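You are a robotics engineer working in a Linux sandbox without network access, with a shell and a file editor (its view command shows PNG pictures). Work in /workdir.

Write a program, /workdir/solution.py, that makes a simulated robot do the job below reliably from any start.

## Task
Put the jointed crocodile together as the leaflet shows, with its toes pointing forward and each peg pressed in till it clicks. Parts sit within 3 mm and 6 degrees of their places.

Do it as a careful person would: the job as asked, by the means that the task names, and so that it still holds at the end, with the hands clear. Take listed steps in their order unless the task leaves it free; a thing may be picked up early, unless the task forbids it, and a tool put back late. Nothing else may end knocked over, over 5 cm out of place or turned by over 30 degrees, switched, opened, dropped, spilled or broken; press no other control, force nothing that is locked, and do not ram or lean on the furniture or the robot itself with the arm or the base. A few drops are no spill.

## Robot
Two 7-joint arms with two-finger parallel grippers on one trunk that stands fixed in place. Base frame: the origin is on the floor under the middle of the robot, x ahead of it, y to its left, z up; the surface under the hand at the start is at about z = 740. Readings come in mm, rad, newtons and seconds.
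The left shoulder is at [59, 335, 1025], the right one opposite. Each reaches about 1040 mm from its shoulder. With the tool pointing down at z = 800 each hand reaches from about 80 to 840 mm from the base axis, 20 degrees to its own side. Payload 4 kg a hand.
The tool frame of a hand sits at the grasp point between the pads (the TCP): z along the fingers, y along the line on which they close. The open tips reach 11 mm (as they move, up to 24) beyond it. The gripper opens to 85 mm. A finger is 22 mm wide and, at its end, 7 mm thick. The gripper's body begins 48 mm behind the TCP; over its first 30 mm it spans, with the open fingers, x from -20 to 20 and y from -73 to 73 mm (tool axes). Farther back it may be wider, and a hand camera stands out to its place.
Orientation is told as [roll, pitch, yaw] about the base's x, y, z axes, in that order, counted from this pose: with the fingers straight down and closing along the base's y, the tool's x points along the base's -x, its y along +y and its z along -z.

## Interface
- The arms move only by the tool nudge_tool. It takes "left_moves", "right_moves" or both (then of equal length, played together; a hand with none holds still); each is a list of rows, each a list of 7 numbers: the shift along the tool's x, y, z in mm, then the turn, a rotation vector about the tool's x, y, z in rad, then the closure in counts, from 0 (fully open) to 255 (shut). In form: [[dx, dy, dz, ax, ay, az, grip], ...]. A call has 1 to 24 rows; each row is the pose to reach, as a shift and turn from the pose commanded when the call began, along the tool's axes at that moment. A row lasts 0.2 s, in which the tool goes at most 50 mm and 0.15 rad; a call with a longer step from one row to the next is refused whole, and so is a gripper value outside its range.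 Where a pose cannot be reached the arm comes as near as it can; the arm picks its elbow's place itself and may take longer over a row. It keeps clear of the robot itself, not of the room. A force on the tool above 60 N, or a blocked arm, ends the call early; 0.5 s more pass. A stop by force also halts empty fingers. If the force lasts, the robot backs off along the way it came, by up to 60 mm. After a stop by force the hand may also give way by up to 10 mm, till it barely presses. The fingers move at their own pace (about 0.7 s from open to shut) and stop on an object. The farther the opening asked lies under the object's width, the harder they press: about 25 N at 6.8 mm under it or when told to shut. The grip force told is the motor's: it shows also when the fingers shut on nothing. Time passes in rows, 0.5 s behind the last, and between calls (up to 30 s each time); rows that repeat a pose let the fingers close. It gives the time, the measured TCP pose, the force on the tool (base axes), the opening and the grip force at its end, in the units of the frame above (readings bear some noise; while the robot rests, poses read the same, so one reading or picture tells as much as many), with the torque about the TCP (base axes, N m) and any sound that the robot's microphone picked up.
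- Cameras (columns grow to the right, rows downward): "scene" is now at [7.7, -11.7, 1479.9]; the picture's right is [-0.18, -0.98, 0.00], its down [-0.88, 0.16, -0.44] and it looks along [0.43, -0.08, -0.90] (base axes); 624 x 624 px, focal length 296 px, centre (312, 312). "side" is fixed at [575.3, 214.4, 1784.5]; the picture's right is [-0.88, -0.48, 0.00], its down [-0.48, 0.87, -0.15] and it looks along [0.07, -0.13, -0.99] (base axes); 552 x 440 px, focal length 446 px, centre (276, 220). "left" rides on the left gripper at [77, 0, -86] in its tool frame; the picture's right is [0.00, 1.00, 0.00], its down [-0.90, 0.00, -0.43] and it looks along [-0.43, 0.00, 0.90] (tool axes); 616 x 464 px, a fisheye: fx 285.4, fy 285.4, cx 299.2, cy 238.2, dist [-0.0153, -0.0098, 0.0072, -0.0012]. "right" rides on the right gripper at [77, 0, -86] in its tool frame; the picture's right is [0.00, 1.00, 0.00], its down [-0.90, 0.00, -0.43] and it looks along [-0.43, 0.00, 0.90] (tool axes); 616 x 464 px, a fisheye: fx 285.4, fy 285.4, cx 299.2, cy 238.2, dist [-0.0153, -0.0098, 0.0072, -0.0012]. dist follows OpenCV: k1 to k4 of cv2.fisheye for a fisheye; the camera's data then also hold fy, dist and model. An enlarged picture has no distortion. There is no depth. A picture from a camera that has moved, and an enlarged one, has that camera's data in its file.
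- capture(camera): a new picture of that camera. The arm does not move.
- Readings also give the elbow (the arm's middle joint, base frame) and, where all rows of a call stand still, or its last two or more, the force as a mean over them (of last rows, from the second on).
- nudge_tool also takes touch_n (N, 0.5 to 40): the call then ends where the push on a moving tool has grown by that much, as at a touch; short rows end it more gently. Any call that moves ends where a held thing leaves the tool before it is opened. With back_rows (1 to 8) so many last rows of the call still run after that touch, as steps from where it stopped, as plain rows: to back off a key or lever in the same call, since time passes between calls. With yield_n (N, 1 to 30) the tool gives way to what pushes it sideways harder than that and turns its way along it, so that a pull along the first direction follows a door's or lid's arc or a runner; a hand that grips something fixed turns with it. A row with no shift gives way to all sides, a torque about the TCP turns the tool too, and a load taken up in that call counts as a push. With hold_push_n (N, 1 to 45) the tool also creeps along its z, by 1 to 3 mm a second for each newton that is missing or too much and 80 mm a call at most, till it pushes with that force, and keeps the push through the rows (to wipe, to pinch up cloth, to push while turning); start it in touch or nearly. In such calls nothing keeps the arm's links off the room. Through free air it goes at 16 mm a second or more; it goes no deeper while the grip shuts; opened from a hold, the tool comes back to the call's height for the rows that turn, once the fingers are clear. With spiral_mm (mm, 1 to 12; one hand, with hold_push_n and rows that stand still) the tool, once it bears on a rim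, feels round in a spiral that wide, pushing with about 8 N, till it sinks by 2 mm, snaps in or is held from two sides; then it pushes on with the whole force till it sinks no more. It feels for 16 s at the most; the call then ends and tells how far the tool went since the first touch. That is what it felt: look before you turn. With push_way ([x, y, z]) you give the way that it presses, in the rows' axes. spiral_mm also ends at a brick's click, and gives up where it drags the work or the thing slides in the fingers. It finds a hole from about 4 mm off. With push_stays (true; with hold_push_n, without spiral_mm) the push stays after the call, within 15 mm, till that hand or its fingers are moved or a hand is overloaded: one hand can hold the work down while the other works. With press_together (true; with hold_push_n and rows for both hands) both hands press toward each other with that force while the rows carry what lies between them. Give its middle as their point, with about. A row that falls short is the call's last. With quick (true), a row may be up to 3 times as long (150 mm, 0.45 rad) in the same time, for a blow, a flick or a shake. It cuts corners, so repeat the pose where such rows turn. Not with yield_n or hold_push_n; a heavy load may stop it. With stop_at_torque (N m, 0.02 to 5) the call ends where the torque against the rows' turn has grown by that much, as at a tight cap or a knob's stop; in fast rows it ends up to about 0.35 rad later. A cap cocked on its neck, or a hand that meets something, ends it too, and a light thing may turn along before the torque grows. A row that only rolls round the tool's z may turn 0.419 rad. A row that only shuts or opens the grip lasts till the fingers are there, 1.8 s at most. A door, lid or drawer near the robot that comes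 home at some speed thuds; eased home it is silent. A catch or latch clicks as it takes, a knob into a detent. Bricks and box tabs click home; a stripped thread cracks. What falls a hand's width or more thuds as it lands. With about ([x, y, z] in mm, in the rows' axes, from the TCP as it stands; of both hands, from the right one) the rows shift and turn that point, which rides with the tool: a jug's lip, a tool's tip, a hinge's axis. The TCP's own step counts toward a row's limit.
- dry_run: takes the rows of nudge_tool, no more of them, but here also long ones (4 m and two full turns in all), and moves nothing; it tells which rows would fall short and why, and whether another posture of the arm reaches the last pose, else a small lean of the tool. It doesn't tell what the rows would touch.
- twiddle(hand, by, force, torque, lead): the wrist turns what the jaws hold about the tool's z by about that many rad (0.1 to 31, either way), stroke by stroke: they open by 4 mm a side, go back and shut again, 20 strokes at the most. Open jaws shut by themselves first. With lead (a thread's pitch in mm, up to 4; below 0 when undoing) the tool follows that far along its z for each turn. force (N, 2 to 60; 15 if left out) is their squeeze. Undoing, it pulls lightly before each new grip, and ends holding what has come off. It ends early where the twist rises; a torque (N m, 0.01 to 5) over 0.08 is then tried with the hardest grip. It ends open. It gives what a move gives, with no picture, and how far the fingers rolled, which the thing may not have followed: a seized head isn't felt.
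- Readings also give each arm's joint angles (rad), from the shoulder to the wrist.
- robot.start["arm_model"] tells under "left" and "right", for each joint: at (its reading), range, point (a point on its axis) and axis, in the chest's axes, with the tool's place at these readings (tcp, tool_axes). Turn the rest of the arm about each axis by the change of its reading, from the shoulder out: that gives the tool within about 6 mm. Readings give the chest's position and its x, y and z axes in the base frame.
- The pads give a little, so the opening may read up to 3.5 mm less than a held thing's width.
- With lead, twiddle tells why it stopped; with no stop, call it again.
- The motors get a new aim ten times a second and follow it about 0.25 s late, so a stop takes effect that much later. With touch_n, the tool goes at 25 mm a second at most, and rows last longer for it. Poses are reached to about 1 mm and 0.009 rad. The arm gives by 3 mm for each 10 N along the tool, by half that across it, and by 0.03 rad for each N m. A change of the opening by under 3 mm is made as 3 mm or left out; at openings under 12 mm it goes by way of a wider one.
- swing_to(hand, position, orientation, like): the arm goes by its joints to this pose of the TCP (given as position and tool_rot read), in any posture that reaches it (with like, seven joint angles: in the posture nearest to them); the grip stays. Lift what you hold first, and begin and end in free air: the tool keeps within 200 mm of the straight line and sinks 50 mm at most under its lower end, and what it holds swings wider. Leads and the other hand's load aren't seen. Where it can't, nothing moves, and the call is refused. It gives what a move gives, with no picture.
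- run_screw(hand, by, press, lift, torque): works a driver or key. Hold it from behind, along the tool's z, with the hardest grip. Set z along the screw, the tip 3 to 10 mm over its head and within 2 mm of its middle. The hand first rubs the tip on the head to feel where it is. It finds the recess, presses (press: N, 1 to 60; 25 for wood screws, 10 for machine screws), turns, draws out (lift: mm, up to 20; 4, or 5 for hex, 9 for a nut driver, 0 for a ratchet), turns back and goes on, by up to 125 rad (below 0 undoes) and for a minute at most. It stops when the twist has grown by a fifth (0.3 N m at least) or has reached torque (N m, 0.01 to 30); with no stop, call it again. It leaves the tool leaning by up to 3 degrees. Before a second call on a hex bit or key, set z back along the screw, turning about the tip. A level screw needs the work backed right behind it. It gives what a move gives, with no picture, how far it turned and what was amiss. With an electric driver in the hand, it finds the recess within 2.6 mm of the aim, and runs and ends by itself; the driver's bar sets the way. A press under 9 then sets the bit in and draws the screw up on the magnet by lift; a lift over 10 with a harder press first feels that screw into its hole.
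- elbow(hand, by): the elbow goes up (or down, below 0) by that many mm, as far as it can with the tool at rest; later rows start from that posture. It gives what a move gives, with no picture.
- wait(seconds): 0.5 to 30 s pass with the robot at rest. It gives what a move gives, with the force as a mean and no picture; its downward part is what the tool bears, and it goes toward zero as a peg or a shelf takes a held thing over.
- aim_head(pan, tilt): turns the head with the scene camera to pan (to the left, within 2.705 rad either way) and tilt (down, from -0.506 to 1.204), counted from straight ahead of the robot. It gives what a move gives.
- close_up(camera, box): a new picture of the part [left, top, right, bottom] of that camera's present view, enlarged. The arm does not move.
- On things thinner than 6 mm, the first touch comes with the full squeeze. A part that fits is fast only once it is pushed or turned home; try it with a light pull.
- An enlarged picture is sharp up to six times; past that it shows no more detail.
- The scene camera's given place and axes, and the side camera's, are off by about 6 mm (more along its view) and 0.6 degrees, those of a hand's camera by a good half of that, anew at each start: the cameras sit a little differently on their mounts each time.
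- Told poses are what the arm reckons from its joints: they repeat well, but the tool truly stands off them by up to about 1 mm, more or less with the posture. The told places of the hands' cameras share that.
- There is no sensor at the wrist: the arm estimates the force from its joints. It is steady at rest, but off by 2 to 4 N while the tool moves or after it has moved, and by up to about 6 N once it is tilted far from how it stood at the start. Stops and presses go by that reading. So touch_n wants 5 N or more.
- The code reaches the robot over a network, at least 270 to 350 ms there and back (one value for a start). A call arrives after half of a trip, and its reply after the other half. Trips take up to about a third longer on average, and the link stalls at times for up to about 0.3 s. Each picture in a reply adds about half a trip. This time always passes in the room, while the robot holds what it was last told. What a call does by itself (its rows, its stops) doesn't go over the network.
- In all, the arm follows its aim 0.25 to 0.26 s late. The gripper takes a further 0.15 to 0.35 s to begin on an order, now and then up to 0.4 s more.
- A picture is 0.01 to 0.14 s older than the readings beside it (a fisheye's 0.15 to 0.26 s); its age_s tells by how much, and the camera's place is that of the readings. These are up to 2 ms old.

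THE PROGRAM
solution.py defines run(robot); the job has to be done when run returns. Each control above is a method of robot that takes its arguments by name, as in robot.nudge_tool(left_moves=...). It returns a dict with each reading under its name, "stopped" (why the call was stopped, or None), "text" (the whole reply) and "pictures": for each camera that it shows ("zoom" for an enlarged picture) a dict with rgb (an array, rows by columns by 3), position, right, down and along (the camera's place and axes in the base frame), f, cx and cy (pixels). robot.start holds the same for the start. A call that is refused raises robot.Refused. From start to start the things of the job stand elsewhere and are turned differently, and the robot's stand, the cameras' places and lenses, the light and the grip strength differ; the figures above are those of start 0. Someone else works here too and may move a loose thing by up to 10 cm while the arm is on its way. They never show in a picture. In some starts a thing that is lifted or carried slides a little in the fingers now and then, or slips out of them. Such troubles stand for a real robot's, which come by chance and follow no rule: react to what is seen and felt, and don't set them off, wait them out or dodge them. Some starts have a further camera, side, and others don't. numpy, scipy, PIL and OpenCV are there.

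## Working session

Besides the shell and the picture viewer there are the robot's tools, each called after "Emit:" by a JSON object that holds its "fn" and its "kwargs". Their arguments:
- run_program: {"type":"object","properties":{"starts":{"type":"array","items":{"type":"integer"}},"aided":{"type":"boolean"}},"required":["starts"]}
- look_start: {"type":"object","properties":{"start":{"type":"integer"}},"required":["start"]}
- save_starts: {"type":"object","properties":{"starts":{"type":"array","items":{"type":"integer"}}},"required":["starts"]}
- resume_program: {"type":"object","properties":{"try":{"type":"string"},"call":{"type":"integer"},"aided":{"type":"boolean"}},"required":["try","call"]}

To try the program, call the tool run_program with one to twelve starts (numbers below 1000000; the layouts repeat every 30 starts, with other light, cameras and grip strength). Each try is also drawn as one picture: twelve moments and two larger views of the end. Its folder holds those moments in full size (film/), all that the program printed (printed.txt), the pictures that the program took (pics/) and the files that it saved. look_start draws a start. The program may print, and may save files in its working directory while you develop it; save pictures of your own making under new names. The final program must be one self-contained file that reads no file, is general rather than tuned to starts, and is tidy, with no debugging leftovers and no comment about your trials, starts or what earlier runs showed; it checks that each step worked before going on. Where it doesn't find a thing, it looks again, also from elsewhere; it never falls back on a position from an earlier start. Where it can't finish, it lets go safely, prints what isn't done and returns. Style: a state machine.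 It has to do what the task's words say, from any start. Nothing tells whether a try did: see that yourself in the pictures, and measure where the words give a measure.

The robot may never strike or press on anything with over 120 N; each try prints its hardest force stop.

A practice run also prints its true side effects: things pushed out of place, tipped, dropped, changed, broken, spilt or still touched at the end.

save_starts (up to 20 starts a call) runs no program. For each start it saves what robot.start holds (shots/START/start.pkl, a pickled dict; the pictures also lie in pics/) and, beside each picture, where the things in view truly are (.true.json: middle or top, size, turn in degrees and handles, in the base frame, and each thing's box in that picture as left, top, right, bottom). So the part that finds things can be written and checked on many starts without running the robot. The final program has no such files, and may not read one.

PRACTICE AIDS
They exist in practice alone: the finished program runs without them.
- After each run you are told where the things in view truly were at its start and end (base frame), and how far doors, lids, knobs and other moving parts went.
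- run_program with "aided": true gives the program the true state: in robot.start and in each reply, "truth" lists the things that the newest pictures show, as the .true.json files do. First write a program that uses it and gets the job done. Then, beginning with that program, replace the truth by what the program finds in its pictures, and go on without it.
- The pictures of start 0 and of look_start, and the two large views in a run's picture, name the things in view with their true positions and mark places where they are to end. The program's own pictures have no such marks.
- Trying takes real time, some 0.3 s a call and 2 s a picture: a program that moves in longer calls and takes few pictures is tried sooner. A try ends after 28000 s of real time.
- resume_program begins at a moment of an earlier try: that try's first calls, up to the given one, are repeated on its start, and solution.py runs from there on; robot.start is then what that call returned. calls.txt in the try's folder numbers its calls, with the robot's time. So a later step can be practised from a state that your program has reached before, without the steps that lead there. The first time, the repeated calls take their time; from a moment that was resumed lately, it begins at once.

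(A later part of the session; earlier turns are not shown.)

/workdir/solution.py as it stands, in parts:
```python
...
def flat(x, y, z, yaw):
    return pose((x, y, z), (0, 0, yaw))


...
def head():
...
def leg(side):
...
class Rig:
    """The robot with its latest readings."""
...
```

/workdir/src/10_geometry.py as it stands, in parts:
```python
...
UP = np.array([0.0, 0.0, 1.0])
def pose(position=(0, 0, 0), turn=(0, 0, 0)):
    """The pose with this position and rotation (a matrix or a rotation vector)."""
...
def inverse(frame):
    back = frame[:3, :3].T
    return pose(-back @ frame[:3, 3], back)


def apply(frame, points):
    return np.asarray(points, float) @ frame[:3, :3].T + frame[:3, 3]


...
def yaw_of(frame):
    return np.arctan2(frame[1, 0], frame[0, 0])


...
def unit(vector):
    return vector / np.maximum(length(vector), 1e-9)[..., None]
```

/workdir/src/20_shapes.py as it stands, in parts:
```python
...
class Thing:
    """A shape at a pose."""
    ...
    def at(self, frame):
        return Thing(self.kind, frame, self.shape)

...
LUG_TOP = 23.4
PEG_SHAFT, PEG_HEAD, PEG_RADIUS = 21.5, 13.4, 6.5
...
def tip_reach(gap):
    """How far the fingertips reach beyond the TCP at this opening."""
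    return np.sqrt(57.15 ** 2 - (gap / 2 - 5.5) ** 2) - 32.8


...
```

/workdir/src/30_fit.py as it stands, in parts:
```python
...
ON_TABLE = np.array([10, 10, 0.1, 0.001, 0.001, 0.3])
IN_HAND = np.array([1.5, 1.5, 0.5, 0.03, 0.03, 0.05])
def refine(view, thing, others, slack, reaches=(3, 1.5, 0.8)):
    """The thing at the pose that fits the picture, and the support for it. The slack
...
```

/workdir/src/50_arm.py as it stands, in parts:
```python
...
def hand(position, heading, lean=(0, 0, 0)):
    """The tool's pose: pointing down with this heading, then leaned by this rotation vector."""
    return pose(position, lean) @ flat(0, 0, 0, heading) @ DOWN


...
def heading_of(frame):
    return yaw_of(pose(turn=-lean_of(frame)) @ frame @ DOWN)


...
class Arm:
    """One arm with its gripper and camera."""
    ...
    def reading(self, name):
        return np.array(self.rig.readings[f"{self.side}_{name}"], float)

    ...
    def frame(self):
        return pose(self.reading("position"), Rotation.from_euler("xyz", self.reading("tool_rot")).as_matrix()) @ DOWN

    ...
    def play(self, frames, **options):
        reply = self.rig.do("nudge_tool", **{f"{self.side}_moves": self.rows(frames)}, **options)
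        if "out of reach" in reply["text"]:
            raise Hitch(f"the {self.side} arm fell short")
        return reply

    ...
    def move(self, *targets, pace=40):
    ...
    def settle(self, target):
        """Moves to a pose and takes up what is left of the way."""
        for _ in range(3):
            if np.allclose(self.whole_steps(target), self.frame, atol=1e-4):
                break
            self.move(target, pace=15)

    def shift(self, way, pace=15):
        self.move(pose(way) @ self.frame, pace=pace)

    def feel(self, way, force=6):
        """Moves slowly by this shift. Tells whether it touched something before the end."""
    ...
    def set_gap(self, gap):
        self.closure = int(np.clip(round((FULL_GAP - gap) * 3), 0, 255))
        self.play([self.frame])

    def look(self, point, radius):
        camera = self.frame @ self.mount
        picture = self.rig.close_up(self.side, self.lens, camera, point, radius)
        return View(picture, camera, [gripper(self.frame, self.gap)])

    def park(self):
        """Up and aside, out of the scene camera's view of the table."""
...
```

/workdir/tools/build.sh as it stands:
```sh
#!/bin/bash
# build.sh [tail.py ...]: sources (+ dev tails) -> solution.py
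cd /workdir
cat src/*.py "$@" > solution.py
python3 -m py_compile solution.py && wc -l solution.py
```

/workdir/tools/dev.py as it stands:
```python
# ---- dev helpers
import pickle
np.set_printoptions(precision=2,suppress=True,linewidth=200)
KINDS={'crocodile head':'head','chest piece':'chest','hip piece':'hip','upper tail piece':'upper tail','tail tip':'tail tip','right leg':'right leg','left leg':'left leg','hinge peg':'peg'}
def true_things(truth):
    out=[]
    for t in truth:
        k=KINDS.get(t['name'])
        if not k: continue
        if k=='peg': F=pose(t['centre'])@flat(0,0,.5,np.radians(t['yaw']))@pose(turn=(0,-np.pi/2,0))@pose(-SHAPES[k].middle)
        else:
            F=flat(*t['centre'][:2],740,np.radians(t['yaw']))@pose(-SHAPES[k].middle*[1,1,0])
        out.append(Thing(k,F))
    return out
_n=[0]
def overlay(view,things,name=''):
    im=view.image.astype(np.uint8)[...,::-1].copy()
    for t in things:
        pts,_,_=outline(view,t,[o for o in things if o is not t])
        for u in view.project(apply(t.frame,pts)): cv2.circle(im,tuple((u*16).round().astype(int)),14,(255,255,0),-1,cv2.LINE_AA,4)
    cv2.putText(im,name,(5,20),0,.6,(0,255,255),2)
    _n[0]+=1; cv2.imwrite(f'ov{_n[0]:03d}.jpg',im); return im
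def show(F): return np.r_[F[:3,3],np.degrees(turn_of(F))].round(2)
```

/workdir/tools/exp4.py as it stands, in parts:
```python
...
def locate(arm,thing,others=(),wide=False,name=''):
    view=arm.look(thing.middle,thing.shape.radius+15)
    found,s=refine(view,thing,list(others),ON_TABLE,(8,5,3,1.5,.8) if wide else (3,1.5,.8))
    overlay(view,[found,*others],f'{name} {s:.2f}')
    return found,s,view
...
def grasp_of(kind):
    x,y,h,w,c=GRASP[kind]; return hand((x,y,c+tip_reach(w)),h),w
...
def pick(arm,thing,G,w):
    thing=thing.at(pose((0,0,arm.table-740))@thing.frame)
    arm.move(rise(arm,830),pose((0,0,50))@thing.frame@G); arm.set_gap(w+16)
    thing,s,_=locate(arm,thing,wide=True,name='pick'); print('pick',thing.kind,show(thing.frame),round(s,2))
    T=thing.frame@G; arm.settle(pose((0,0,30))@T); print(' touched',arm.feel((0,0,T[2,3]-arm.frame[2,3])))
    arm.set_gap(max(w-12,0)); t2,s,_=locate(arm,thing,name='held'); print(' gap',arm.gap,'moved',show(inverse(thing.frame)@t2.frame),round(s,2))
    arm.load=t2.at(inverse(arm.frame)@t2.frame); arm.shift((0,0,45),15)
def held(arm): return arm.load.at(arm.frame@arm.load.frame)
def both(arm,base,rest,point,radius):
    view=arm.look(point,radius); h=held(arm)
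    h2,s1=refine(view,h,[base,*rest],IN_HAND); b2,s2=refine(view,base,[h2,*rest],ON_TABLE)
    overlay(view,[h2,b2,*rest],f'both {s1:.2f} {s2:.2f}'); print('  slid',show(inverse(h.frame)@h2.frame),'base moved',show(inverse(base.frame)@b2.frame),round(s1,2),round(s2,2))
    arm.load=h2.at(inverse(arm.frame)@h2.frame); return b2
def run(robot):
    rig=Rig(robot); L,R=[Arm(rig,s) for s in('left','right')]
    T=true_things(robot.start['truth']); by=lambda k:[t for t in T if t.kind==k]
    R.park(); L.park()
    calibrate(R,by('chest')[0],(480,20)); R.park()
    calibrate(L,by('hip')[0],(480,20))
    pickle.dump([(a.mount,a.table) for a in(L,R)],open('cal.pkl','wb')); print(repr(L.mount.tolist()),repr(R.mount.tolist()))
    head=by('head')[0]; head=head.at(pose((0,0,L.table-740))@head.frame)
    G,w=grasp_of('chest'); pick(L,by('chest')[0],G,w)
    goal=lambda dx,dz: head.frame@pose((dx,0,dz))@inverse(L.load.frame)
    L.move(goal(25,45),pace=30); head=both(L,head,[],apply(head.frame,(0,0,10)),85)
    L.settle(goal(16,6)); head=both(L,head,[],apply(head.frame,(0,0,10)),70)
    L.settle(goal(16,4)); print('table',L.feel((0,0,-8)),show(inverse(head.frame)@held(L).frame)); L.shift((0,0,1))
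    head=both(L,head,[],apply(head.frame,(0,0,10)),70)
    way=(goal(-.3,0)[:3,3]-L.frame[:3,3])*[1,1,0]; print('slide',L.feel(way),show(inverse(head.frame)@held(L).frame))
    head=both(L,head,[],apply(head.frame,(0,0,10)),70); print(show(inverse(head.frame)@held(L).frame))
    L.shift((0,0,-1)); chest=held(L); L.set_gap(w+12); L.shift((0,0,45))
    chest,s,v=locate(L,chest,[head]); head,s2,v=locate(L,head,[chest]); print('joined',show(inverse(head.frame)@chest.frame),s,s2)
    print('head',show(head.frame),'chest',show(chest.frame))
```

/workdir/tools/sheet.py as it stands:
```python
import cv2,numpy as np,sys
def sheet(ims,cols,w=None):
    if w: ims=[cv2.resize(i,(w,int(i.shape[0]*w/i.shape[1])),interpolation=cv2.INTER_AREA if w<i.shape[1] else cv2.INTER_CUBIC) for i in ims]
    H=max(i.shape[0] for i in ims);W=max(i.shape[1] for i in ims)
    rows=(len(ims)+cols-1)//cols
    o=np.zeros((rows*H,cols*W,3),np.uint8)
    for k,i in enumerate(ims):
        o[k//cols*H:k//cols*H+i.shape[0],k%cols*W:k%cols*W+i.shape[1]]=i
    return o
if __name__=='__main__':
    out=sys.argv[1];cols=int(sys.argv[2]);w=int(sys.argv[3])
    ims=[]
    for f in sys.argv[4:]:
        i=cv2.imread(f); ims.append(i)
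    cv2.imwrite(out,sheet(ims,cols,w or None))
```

Emit:
{"fn": "run_program", "kwargs": {"starts": [25], "aided": true}}

```text
start 25: the program ran to its end; ended at 120 s after 63 calls; force stops 0; side effects: none; picture: runs/013_start25/film.png
truly, at the start (base frame, mm): crocodile head middle [378.0, 279.0, 752.0], turned -72.0 degrees; chest piece middle [334.0, -164.0, 752.0], turned 159.0 degrees; hip piece middle [394.0, 103.0, 752.0], turned 60.0 degrees; upper tail piece middle [518.0, 241.0, 752.0], turned 90.0 degrees; tail tip middle [443.0, -51.0, 752.0], turned -54.0 degrees; right leg middle [521.0, -51.0, 750.0], turned 0.0 degrees; left leg middle [616.0, 89.0, 750.0], turned -93.0 degrees; right leg middle [602.0, -93.0, 750.0], turned 61.0 degrees; left leg middle [431.0, -146.0, 750.0], turned 111.0 degrees; hinge peg middle [621.0, -169.0, 746.0], turned 38.0 degrees; hinge peg middle [316.0, 19.0, 746.0], turned -107.0 degrees; hinge peg middle [602.0, -18.0, 746.0], turned -73.0 degrees; hinge peg middle [322.0, -241.0, 746.0], turned 126.0 degrees; jointed crocodile leaflet middle [849.0, 124.0, 873.0], turned -95.0 degrees; top frame middle [649.0, 565.0, 747.0], turned -87.0 degrees
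truly, at the end (base frame, mm): crocodile head middle [377.0, 279.0, 752.0], turned -72.0 degrees; chest piece middle [399.0, 211.0, 752.0], turned -72.0 degrees; hip piece middle [394.0, 103.0, 752.0], turned 60.0 degrees; upper tail piece middle [518.0, 241.0, 752.0], turned 90.0 degrees; tail tip middle [443.0, -51.0, 752.0], turned -54.0 degrees; right leg middle [521.0, -51.0, 750.0], turned 0.0 degrees; left leg middle [616.0, 89.0, 750.0], turned -93.0 degrees; right leg middle [602.0, -93.0, 750.0], turned 61.0 degrees; left leg middle [431.0, -146.0, 750.0], turned 111.0 degrees; hinge peg middle [621.0, -169.0, 746.0], turned 38.0 degrees; hinge peg middle [316.0, 19.0, 746.0], turned -107.0 degrees; hinge peg middle [602.0, -18.0, 746.0], turned -73.0 degrees; hinge peg middle [322.0, -241.0, 746.0], turned 126.0 degrees; top frame middle [649.0, 565.0, 747.0], turned -87.0 degrees; jointed crocodile leaflet middle [849.0, 124.0, 873.0], turned -95.0 degrees
right table 740.1
fix [ 5.43 -0.21 -4.83  0.12 -0.29  0.14] 0.8567164179104477
left table 740.2
fix [-0.24  0.18  1.57 -0.73  0.59 -0.85] 0.5440414507772021
[[0.016752101603913376, -0.8966852174896576, -0.442275048604939, 75.99134478474066], [0.99986005060153, 0.01428879117781265, 0.00883250463532412, -0.19170596571136234], [-0.0015940017878421483, -0.4423616379177895, 0.8967979795837617, -84.60869825873475], [0.0, 0.0, 0.0, 1.0]] [[-0.005691700113739858, -0.9028968563000733, -0.4299852166309667, 78.66958342591592], [0.9999782016834545, -0.002855128872178216, -0.0070584996160785105, 5.121678933933939], [0.005246331028884013, -0.4300184277850814, 0.9028910646740732, -90.26039313279172], [0.0, 0.0, 0.0, 1.0]]
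pick chest [ 361.03 -173.46  740.25    0.02   -0.    159.03] 0.78
 touched False
 gap 56.0 moved [-0.34 -0.06  0.08 -0.   -0.02  0.1 ] 0.75
  slid [-0.56  0.11  0.9   0.36  0.19 -0.21] base moved [-0.02 -0.09 -0.04  0.   -0.    0.65] 0.95 0.93
  slid [ 0.18 -0.09 -0.04 -0.08 -0.43  0.29] base moved [-0.37 -0.31 -0.08  0.    0.    0.01] 0.88 0.96
table True [16.48  0.8   1.1   0.16 -0.27  0.05]
  slid [-0.03  0.01  0.07  0.05  0.04  0.03] base moved [-0.22 -0.17 -0.1   0.    0.01 -0.01] 0.89 0.97
slide False [ 0.05 -0.11  1.87  0.09 -0.24  0.08]
  slid [-0.24  0.    0.21 -0.   -0.   -0.08] base moved [ 0.04  0.19 -0.07  0.    0.01 -0.07] 0.81 0.99
[-0.23 -0.3   2.14  0.09 -0.25  0.08]
joined [ 0.2  -0.24  1.34  0.2  -0.25  0.2 ] 0.8020477815699659 0.9650655021834061
head [390.68 238.82 739.89   0.02   0.01 -71.5 ] chest [390.51 238.56 741.23   0.04  -0.33 -71.3 ]
```

```bash
cd /workdir && ls runs/013_start25/ | tr '\n' ' ' && python3 tools/sheet.py view/a.png 3 616 runs/013_start25/ov00{6,8}.jpg runs/013_start25/ov01{2,5,6,7}.jpg
```

```text
cal.pkl calls.txt film film.png ov001.jpg ov002.jpg ov003.jpg ov004.jpg ov005.jpg ov006.jpg ov007.jpg ov008.jpg ov009.jpg ov010.jpg ov011.jpg ov012.jpg ov013.jpg ov014.jpg ov015.jpg ov016.jpg ov017.jpg ov018.jpg pics printed.txt solution.py 
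```

View /workdir/view/a.png

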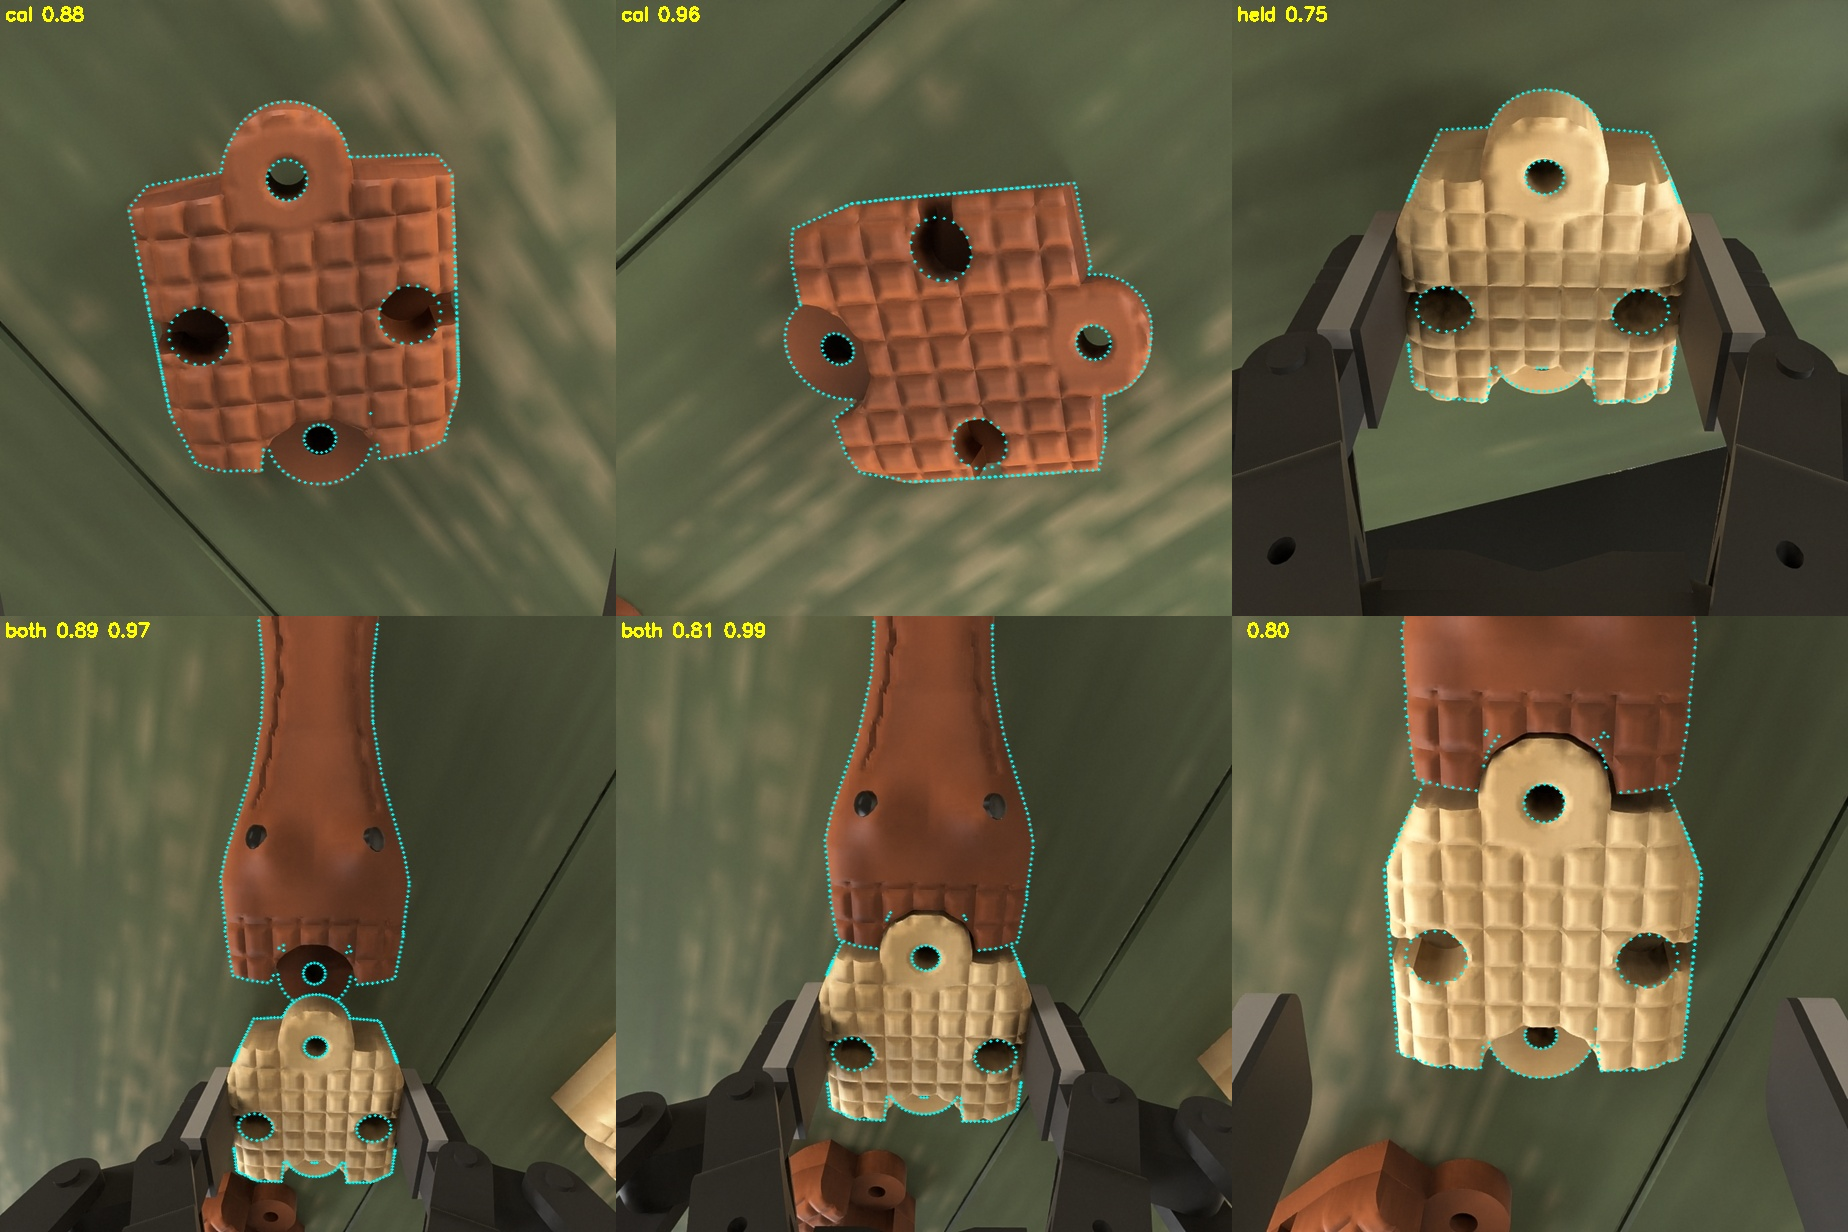

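```bash
cd /workdir
cat >> tools/exp4.py <<'E'
    L.park()
    def say(n,r): print(n,r['stopped'],[l for l in r['text'].split('\n') if not l.startswith(('t:','left_','right_','chest','head pan'))])
    peg=by('peg')[1]
    axis=peg.frame[:3,2]; G=inverse(peg.frame)@hand(apply(peg.frame,(0,0,-14))+UP*(tip_reach(6)-4.5),np.arctan2(axis[1],axis[0])+np.pi)
    pick(R,peg,G,6)
    def giver_pose(arm,where):
        H=hand((0,0,0),np.pi/2*arm.sign,(-np.pi/4*arm.sign,0,0)); return pose(where-apply(H,arm.load.frame[:3,3]))@H
    where=np.array([520,0,795.]); GP=giver_pose(R,where)
    R.move(hand(GP[:3,3],heading_of(GP)),GP,pace=30); print(R.reading('joint angles'))
    v=R.look(held(R).middle,40); h,s=refine(v,held(R),[],IN_HAND); overlay(v,[h],'giver'); print('slid',show(inverse(held(R).frame)@h.frame),s)
    z=-h.frame[:3,2]; x=unit(np.array([1,0,0])-z*z[0]); RP=pose(apply(h.frame,(0,0,1.5+tip_reach(13))),np.c_[x,np.cross(z,x),z])
    L.set_gap(27); pre=RP@pose((0,0,-35))
    L.move(hand(pre[:3,3]+(0,120,60),heading_of(pre)),pose((0,60,30))@pre,pre); L.settle(pre); print(L.reading('joint angles'))
    overlay(L.look(h.middle,60),[h],'recv'); 
    print('approach',L.feel(RP[:3,3]-L.frame[:3,3]),show(inverse(RP)@L.frame))
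    overlay(R.look(h.middle,60),[h],'giver2'); overlay(L.look(h.middle,40),[h],'recv2')
    L.set_gap(0); print('gaps',L.gap,R.gap,L.reading('contact_force'),R.reading('contact_force')); R.set_gap(20); print('gaps',L.gap,R.gap)
    L.load=h.at(inverse(L.frame)@h.frame); R.load=None
    R.move(R.frame@pose((0,0,-25)),pace=15); R.move(pose((0,-100,40))@R.frame); R.park()
    PEG=np.array([1.5,1.5,1.5,.04,.04,.001])
    def over(z,heading): 
        H=hand((0,0,0),heading); H=pose(turn=np.cross(apply(H,L.load.frame[:3,2]),UP))@H
        return pose(apply(chest.frame,(0,0,LUG_TOP+z))-apply(H@L.load.frame,(0,0,-PEG_SHAFT)))@H
    heading=yaw_of(chest.frame)+np.pi/2*-1
    chest=chest.at(pose((0,0,L.table-chest.frame[2,3]))@chest.frame)
    L.move(hand(L.frame[:3,3]+(0,0,30),heading_of(L.frame)),over(25,heading),pace=30)
    for z in(25,3,3):
        L.settle(over(z,heading)); v=L.look(apply(chest.frame,(0,0,25)),60); h,s=refine(v,held(L),[chest,head],PEG); print('peg in hand',show(inverse(L.frame)@h.frame@pose(turn=(0,0,0)))[:3],(inverse(L.frame)@h.frame)[:3,2],round(s,2))
        L.load=h.at(inverse(L.frame)@h.frame); chest,s,=refine(v,chest,[head,h],ON_TABLE); overlay(v,[h,chest,head],'peg')
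        print(' tip',apply(inverse(chest.frame)@h.frame,(0,0,-PEG_SHAFT)),round(s,2))
    for k in range(3):
        r=L.play([pose((0,0,-1.5*(i+1)))@L.frame for i in range(20)],touch_n=(6,15,30)[k]); say('down',r); print(' depth',LUG_TOP-apply(inverse(chest.frame)@held(L).frame,(0,0,-PEG_SHAFT))[2],L.reading('contact_force'))
        overlay(L.look(apply(chest.frame,(0,0,25)),40),[held(L),chest,head],'in')
        if 'click' in r['text']: break
    L.set_gap(25); L.shift((0,0,30)); overlay(L.look(apply(chest.frame,(0,0,25)),40),[chest,head],'out')
    # leg
    L.set_gap(60); leg=by('left leg')[0]; G,w=grasp_of('left leg'); pick(L,leg,G,w); print('load',show(L.load.frame),show(inverse(G)))
    goal=lambda dz: chest.frame@pose((30,-19,dz))@inverse(L.load.frame)
    L.move(goal(45),pace=30)
    for dz in(45,24,16,16):
        L.settle(goal(dz)); chest=both(L,chest,[head],apply(chest.frame,(25,-25,15)),65); print(' leg at',show(inverse(chest.frame@pose((30,-19,0)))@held(L).frame))
    r=L.play([pose((0,0,-1*(i+1)))@L.frame for i in range(20)],touch_n=6); say('down',r); print(' leg at',show(inverse(chest.frame@pose((30,-19,0)))@held(L).frame))
    chest=both(L,chest,[head],apply(chest.frame,(25,-25,15)),65); leg=held(L)
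    L.set_gap(w+8); L.shift((0,0,40)); L.set_gap(85); overlay(L.look(apply(chest.frame,(25,-25,15)),70),[chest,head,leg],'end')
E
sed -i "s/pickle.dump(\[(a.mount.*//; s/^GRASP=.*/GRASP={'chest':(28,0,0,55.8,5),'hip':(22,0,0,55.8,5),'right leg':(-1.5,35.5,np.radians(-20.6)+np.pi\/2,39,2),'left leg':(-1.5,-35.5,np.radians(20.6)-np.pi\/2,39,2)}/" tools/exp4.py
tools/build.sh tools/dev.py tools/exp4.py
```

```text
728 solution.py
```

Emit:
{"fn": "run_program", "kwargs": {"starts": [25], "aided": true}}

```text
start 25: the program ran to its end; ended at 252 s after 143 calls; force stops 0; side effects: none; picture: runs/014_start25/film.png
truly, at the start (base frame, mm): crocodile head middle [378.0, 279.0, 752.0], turned -72.0 degrees; chest piece middle [334.0, -164.0, 752.0], turned 159.0 degrees; hip piece middle [394.0, 103.0, 752.0], turned 60.0 degrees; upper tail piece middle [518.0, 241.0, 752.0], turned 90.0 degrees; tail tip middle [443.0, -51.0, 752.0], turned -54.0 degrees; right leg middle [521.0, -51.0, 750.0], turned 0.0 degrees; left leg middle [616.0, 89.0, 750.0], turned -93.0 degrees; right leg middle [602.0, -93.0, 750.0], turned 61.0 degrees; left leg middle [431.0, -146.0, 750.0], turned 111.0 degrees; hinge peg middle [621.0, -169.0, 746.0], turned 38.0 degrees; hinge peg middle [316.0, 19.0, 746.0], turned -107.0 degrees; hinge peg middle [602.0, -18.0, 746.0], turned -73.0 degrees; hinge peg middle [322.0, -241.0, 746.0], turned 126.0 degrees; jointed crocodile leaflet middle [849.0, 124.0, 873.0], turned -95.0 degrees; top frame middle [649.0, 565.0, 747.0], turned -87.0 degrees
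truly, at the end (base frame, mm): crocodile head middle [380.0, 278.0, 752.0], turned -73.0 degrees; chest piece middle [400.0, 211.0, 752.0], turned -74.0 degrees; hip piece middle [394.0, 103.0, 752.0], turned 60.0 degrees; upper tail piece middle [518.0, 241.0, 752.0], turned 90.0 degrees; tail tip middle [443.0, -51.0, 752.0], turned -54.0 degrees; right leg middle [521.0, -51.0, 750.0], turned 0.0 degrees; left leg middle [357.0, 199.0, 750.0], turned -73.0 degrees; right leg middle [602.0, -93.0, 750.0], turned 61.0 degrees; left leg middle [431.0, -146.0, 750.0], turned 111.0 degrees; hinge peg middle [621.0, -169.0, 746.0], turned 38.0 degrees; hinge peg middle [392.0, 238.0, 760.0], turned -66.0 degrees; hinge peg middle [602.0, -18.0, 746.0], turned -73.0 degrees; hinge peg middle [322.0, -241.0, 746.0], turned 126.0 degrees
2, -3.665]", "stopped in row 6 (left hand): the force on the tool changed by as much as was asked; the commanded pose now lies on the row's line, as far along as the tool got"]
 depth 3.0971027338225596 [ 1.8 -1.4  1.4]
down stopped in row 13 (left hand): the force on the tool changed by as much as was asked; the commanded pose now lies on the row's line, as far along as the tool got ["left joints allow a turn about the tool's z of: [4.712, -3.665]", "stopped in row 13 (left hand): the force on the tool changed by as much as was asked; the commanded pose now lies on the row's line, as far along as the tool got"]
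 depth 14.195890716674619 [ 0.7  0.  -0.9]
down stopped in row 15 (left hand): the force on the tool changed by as much as was asked; the commanded pose now lies on the row's line, as far along as the tool got ["left joints allow a turn about the tool's z of: [4.712, -3.665]", 'heard: snap', "stopped in row 15 (left hand): the force on the tool changed by as much as was asked; the commanded pose now lies on the row's line, as far along as the tool got"]
 depth 23.61487319306422 [-1.4  0.8  3.7]
pick left leg [641.95  86.03 740.25  -0.01   0.01 -93.49] 0.97
 touched False
 gap 39.2 moved [ 0.18  0.13  0.06 -0.02 -0.    0.22] 0.89
load [ 32.76  14.07  24.9  102.55 147.64  -0.15] [ 32.7   13.89  24.61 102.47 147.99   0.  ]
  slid [ 0.06 -0.05 -0.24 -0.89 -0.17 -0.43] base moved [ 1.39  1.55  0.01  0.   -0.01 -1.96] 0.88 0.86
 leg at [-1.01 -0.47 44.32 -0.68 -0.12  1.31]
  slid [-0.01  0.05  0.04 -0.07 -0.05  0.08] base moved [-0.18  0.05  0.03 -0.   -0.01  0.02] 0.85 0.89
 leg at [ 0.44 -0.22 24.06 -0.06 -0.19  0.05]
  slid [-0.11  0.02  0.06  0.12  0.13  0.16] base moved [ 0.37 -0.08  0.05 -0.   -0.01 -0.01] 0.76 0.89
 leg at [-0.49  0.01 15.82  0.01 -0.07  0.22]
  slid [-0.02 -0.02 -0.06 -0.01  0.07  0.02] base moved [-0.14 -0.1   0.01 -0.   -0.01  0.01] 0.73 0.89
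 leg at [-0.37  0.08 15.75  0.    0.    0.22]
down stopped in row 18 (left hand): the force on the tool changed by as much as was asked; the commanded pose now lies on the row's line, as far along as the tool got ["left joints allow a turn about the tool's z of: [5.411, -3.316]", "stopped in row 18 (left hand): the force on the tool changed by as much as was asked; the commanded pose now lies on the row's line, as far along as the tool got"]
 leg at [-0.63  0.57  0.65  0.    0.    0.22]
  slid [ 0.33 -0.42 -0.19  0.7  -0.22 -0.31] base moved [-0.3   0.68  0.07 -0.   -0.01 -0.34] 0.89 0.89
```

```bash
cd /workdir && sed -n '20,42p' runs/014_start25/printed.txt | cut -c1-220; ls runs/014_start25/ov* | tail -1; python3 tools/sheet.py view/a.png 4 460 runs/014_start25/ov0{20,21,22,23,24,26,28,30,31,33,37,39}.jpg
```

```text
[-0.42  1.24 -1.09  1.77  0.59  0.4   0.94]
slid [-0.17 -0.1  -0.06 -0.2   0.97  0.12] 1.0
[-0.08  0.82 -0.36  1.77 -0.9   0.66  0.59]
approach False [-0.41  0.53  0.64  0.1  -0.08 -0.26]
gaps 12.8 6.0 [-0.5 -2.8 -1. ] [ 0.5  1.8 -0.5]
gaps 12.8 20.0
peg in hand [ 0.9   0.1  26.05] [-0.   -0.01 -1.  ] 0.96
 tip [ 0.63  0.12 48.12] 0.93
peg in hand [ 0.96  0.08 27.07] [-0.13 -0.02 -0.99] 1.0
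 tip [-0.28  2.68 25.13] 0.93
peg in hand [ 0.01  0.11 28.21] [-0.13 -0.01 -0.99] 0.78
 tip [ 0.11 -1.3  25.  ] 0.91
down stopped in row 6 (left hand): the force on the tool changed by as much as was asked; the commanded pose now lies on the row's line, as far along as the tool got ["left joints allow a turn about the tool's z of: [4.7
 depth 3.0971027338225596 [ 1.8 -1.4  1.4]
down stopped in row 13 (left hand): the force on the tool changed by as much as was asked; the commanded pose now lies on the row's line, as far along as the tool got ["left joints allow a turn about the tool's z of: [4.
 depth 14.195890716674619 [ 0.7  0.  -0.9]
down stopped in row 15 (left hand): the force on the tool changed by as much as was asked; the commanded pose now lies on the row's line, as far along as the tool got ["left joints allow a turn about the tool's z of: [4.
 depth 23.61487319306422 [-1.4  0.8  3.7]
pick left leg [641.95  86.03 740.25  -0.01   0.01 -93.49] 0.97
 touched False
 gap 39.2 moved [ 0.18  0.13  0.06 -0.02 -0.    0.22] 0.89
load [ 32.76  14.07  24.9  102.55 147.64  -0.15] [ 32.7   13.89  24.61 102.47 147.99   0.  ]
  slid [ 0.06 -0.05 -0.24 -0.89 -0.17 -0.43] base moved [ 1.39  1.55  0.01  0.   -0.01 -1.96] 0.88 0.86
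runs/014_start25/ov039.jpg
```

View /workdir/view/a.png

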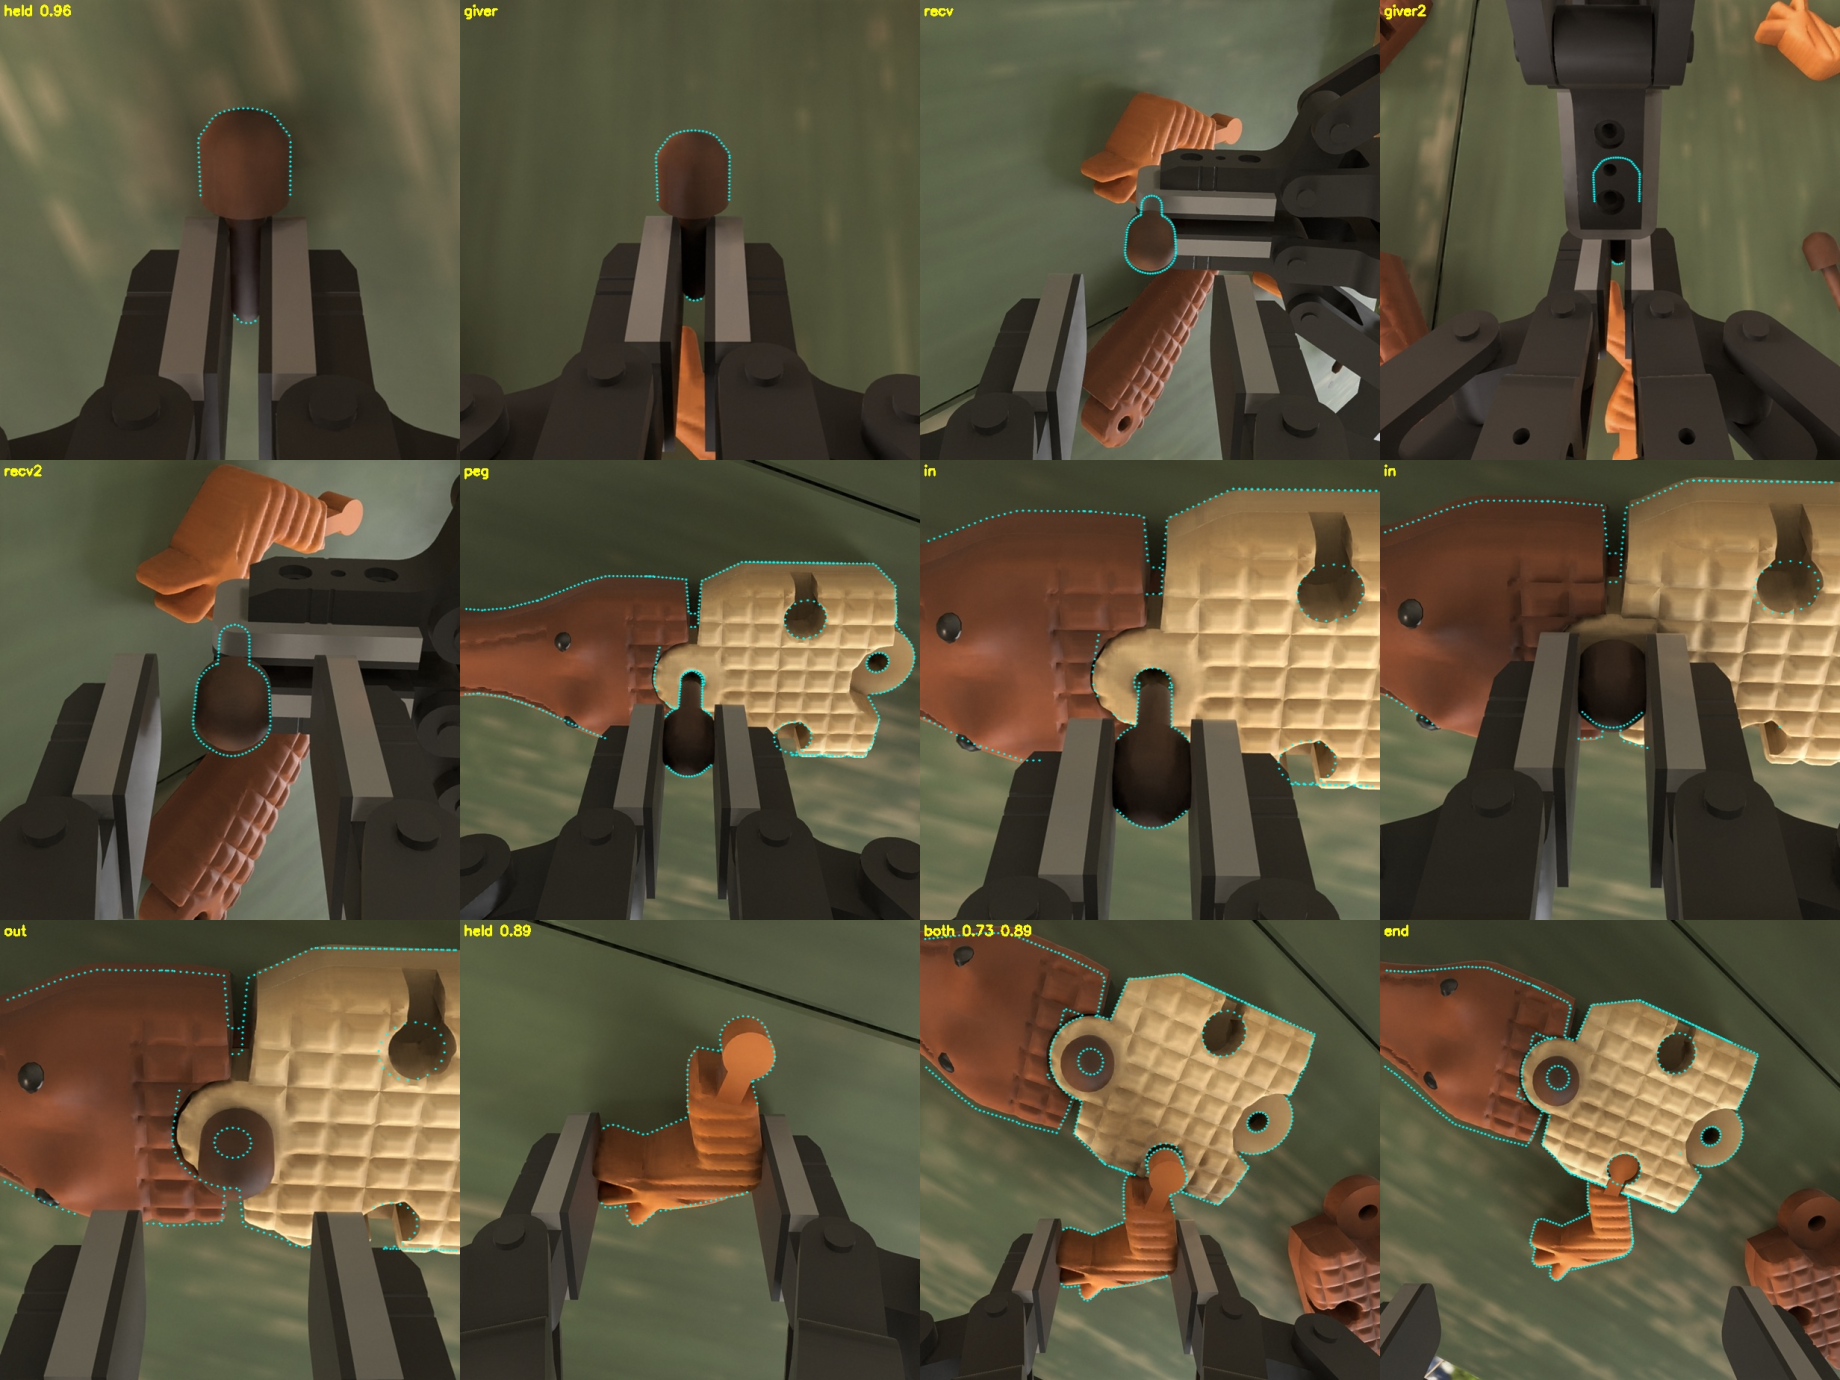

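```bash
cd /workdir
cat >> tools/exp4.py <<'E'
    print(list(rig.readings))
    # tolerance of the leg
    def measure(name):
        nonlocal chest,head
        v=L.look(apply(chest.frame,(0,0,15)),100); chest,s=refine(v,chest,[head],ON_TABLE,(6,3,1.5,.8)); head,s2=refine(v,head,[chest],ON_TABLE,(6,3,1.5,.8)); overlay(v,[chest,head],name)
        print(name,'chest',show(chest.frame)[[0,1,5]],'rel',show(inverse(head.frame)@chest.frame)[[0,1,5]],round(s,2),round(s2,2))
    for off in((1,0,0),(-1.5,0,0),(0,1,0),(0,-1,0),(0,-1.7,0),(0,1.7,0),(0,0,4)):
        measure('before'); leg=leg.at(chest.frame@pose((30,-19,0))); leg=leg.at(pose((0,0,740-L.table))@leg.frame)
        L.set_gap(w+10); L.settle(pose((0,0,25))@leg.frame@G); leg,s,_=locate(L,leg,[chest]); L.settle(leg.frame@G); L.set_gap(25); L.load=leg.at(inverse(L.frame)@leg.frame)
        L.shift((0,0,25),5); chest=both(L,chest,[head],apply(chest.frame,(25,-25,15)),65)
        L.settle(chest.frame@flat(30+off[0],-19+off[1],24,np.radians(off[2]))@inverse(L.load.frame)); a=show(inverse(chest.frame@pose((30,-19,0)))@held(L).frame)
        L.feel((0,0,-28)); b=show(inverse(chest.frame@pose((30,-19,0)))@held(L).frame); print('OFFSET',off,a[[0,1,5]],'height',b[2])
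        if b[2]>3:
            L.shift((0,0,24-b[2])); chest=both(L,chest,[head],apply(chest.frame,(25,-25,15)),65); L.settle(goal(24)); L.feel((0,0,-28))
        L.set_gap(w+10); L.shift((0,0,40)); L.set_gap(85)
    L.set_gap(0); measure('a'); P=L.frame
    L.move(hand(apply(head.frame,(-80,35,70)),heading_of(P)),hand(apply(head.frame,(-80,35,28)),heading_of(P))); L.move(hand(apply(head.frame,(-80,18,28)),heading_of(P)),pace=3)
    L.shift((0,0,50)); L.move(P); L.set_gap(85); measure('pushed')
E
tools/build.sh tools/dev.py tools/exp4.py; sed -i 's/^    def say(n,r).*/    def say(n,r): pass/' solution.py; python3 - <<'E'
s=open('/workdir/solution.py').read()
s=s.replace("def run(robot):\n    rig=Rig(robot); L,R","import builtins\n_log=open('log.txt','w')\ndef print(*a): builtins.print(*a,file=_log,flush=True)\ndef run(robot):\n    rig=Rig(robot); L,R")
open('/workdir/solution.py','w').write(s)
E
```

```text
746 solution.py
```

Emit:
{"fn": "run_program", "kwargs": {"starts": [25], "aided": true}}

```text
start 25: the program crashed; ended at 144 s after 73 calls; force stops 0; side effects: none; picture: runs/015_start25/film.png
truly, at the start (base frame, mm): crocodile head middle [378.0, 279.0, 752.0], turned -72.0 degrees; chest piece middle [334.0, -164.0, 752.0], turned 159.0 degrees; hip piece middle [394.0, 103.0, 752.0], turned 60.0 degrees; upper tail piece middle [518.0, 241.0, 752.0], turned 90.0 degrees; tail tip middle [443.0, -51.0, 752.0], turned -54.0 degrees; right leg middle [521.0, -51.0, 750.0], turned 0.0 degrees; left leg middle [616.0, 89.0, 750.0], turned -93.0 degrees; right leg middle [602.0, -93.0, 750.0], turned 61.0 degrees; left leg middle [431.0, -146.0, 750.0], turned 111.0 degrees; hinge peg middle [621.0, -169.0, 746.0], turned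 38.0 degrees; hinge peg middle [316.0, 19.0, 746.0], turned -107.0 degrees; hinge peg middle [602.0, -18.0, 746.0], turned -73.0 degrees; hinge peg middle [322.0, -241.0, 746.0], turned 126.0 degrees; jointed crocodile leaflet middle [849.0, 124.0, 873.0], turned -95.0 degrees; top frame middle [649.0, 565.0, 747.0], turned -87.0 degrees
truly, at the end (base frame, mm): crocodile head middle [378.0, 279.0, 752.0], turned -72.0 degrees; chest piece middle [399.0, 212.0, 752.0], turned -72.0 degrees; hip piece middle [394.0, 103.0, 752.0], turned 60.0 degrees; upper tail piece middle [518.0, 241.0, 752.0], turned 90.0 degrees; tail tip middle [443.0, -51.0, 752.0], turned -54.0 degrees; right leg middle [521.0, -51.0, 750.0], turned 0.0 degrees; left leg middle [616.0, 89.0, 750.0], turned -93.0 degrees; right leg middle [602.0, -93.0, 750.0], turned 61.0 degrees; left leg middle [431.0, -146.0, 750.0], turned 111.0 degrees; hinge peg middle [621.0, -169.0, 746.0], turned 38.0 degrees; hinge peg middle [307.0, -16.0, 747.0], turned -17.0 degrees; hinge peg middle [602.0, -18.0, 746.0], turned -73.0 degrees; hinge peg middle [322.0, -241.0, 746.0], turned 126.0 degrees; top frame middle [649.0, 565.0, 747.0], turned -87.0 degrees
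Traceback (most recent call last):
  File "solution.py", line 696, in run
    R.move(hand(GP[:3,3],heading_of(GP)),GP,pace=30); print(R.reading('joint angles'))
    ~~~~~~^^^^^^^^^^^^^^^^^^^^^^^^^^^^^^^^^^^^^^^^^^
  File "solution.py", line 569, in move
    raise Hitch(f"the {self.side} arm was {stopped}")
<run_path>.Hitch: the right arm was stopped in row 1 (right hand): the held thing left the tool; the commanded pose is now the measured one
```

```bash
cd /workdir && grep -E "OFFSET|before|^a |pushed|stopped|depth|peg in" runs/015_start25/log.txt | cut -c1-700
```

```text
(no output)
```

```bash
cd /workdir && tail -3 runs/015_start25/log.txt; tail -8 runs/015_start25/calls.txt; sed -n '17,19p' runs/014_start25/printed.txt | cut -c1-200; sed -n '66,75p' runs/014_start25/calls.txt; python3 tools/sheet.py view/a.png 4 400 runs/015_start25/ov0{19,20}.jpg runs/014_start25/ov0{19,20}.jpg
```

```text
pick peg [316.6   22.64 746.5  -82.05 -60.03 -82.05] 1.0
 touched False
 gap 6.0 moved [-0.02 -0.24  0.37 -0.16  0.    0.  ] 0.93
66 131.3 s close_up
67 133.0 s nudge_tool
68 134.1 s nudge_tool
69 139.2 s nudge_tool
70 140.8 s nudge_tool
71 141.1 s close_up
72 143.1 s nudge_tool
73 144.1 s nudge_tool
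pick peg [316.56  22.6  746.49 -82.19 -59.91 -82.19] 0.99
 touched False
 gap 6.0 moved [-0.02  1.33  0.16 -0.29  0.   -0.  ] 0.96
66 129.8 s nudge_tool
67 132.5 s nudge_tool
68 132.9 s close_up
69 134.4 s nudge_tool
70 135.4 s nudge_tool
71 136.5 s nudge_tool
72 141.5 s nudge_tool
73 143.2 s nudge_tool
74 143.5 s close_up
75 145.4 s nudge_tool
```

View /workdir/view/a.png

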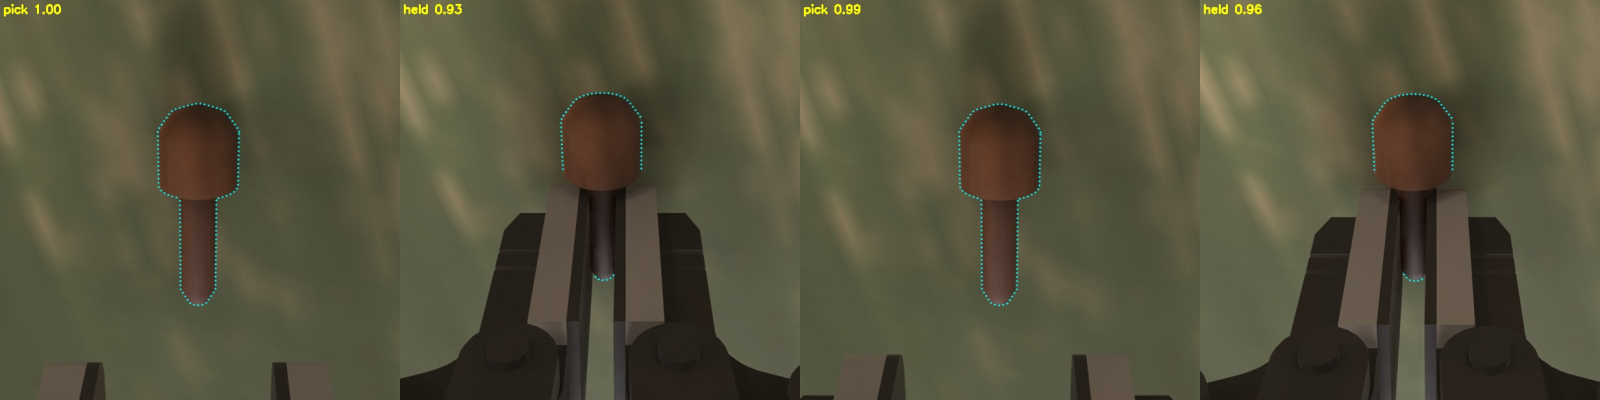

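```bash
cd /workdir && python3 - <<'E'
s=open('tools/exp4.py').read()
mounts=[l for l in open('runs/014_start25/printed.txt') if l.startswith('[[')][0].strip().replace(']] [[',']], [[')
pre=s[:s.index('def run(robot):')]; post=s[s.index('    print(list(rig.readings))'):]
mid=f'''import builtins
_log=open('log.txt','w')
def print(*a): builtins.print(*a,file=_log,flush=True)
def run(robot):
    rig=Rig(robot); robot.start['pictures']={{s:robot.capture(camera=s)['pictures'][s] for s in('left','right')}}
    L,R=[Arm(rig,s) for s in('left','right')]; L.mount,R.mount=np.array([{mounts}]); L.table=740.2
    head=Thing('head',flat(392.5,238,740.2,np.radians(-73))); chest=Thing('chest',flat(392.5,238,740.2,np.radians(-74))); leg=Thing('left leg',np.eye(4)); G,w=grasp_of('left leg')
    goal=lambda dz: chest.frame@pose((30,-19,dz))@inverse(L.load.frame)
'''
open('tools/exp5.py','w').write(pre+mid+post)
E
tools/build.sh tools/dev.py tools/exp5.py
```

```text
629 solution.pyTraceback (most recent call last):
  File "<stdin>", line 2, in <module>
IndexError: list index out of range
cat: tools/exp5.py: No such file or directory
```

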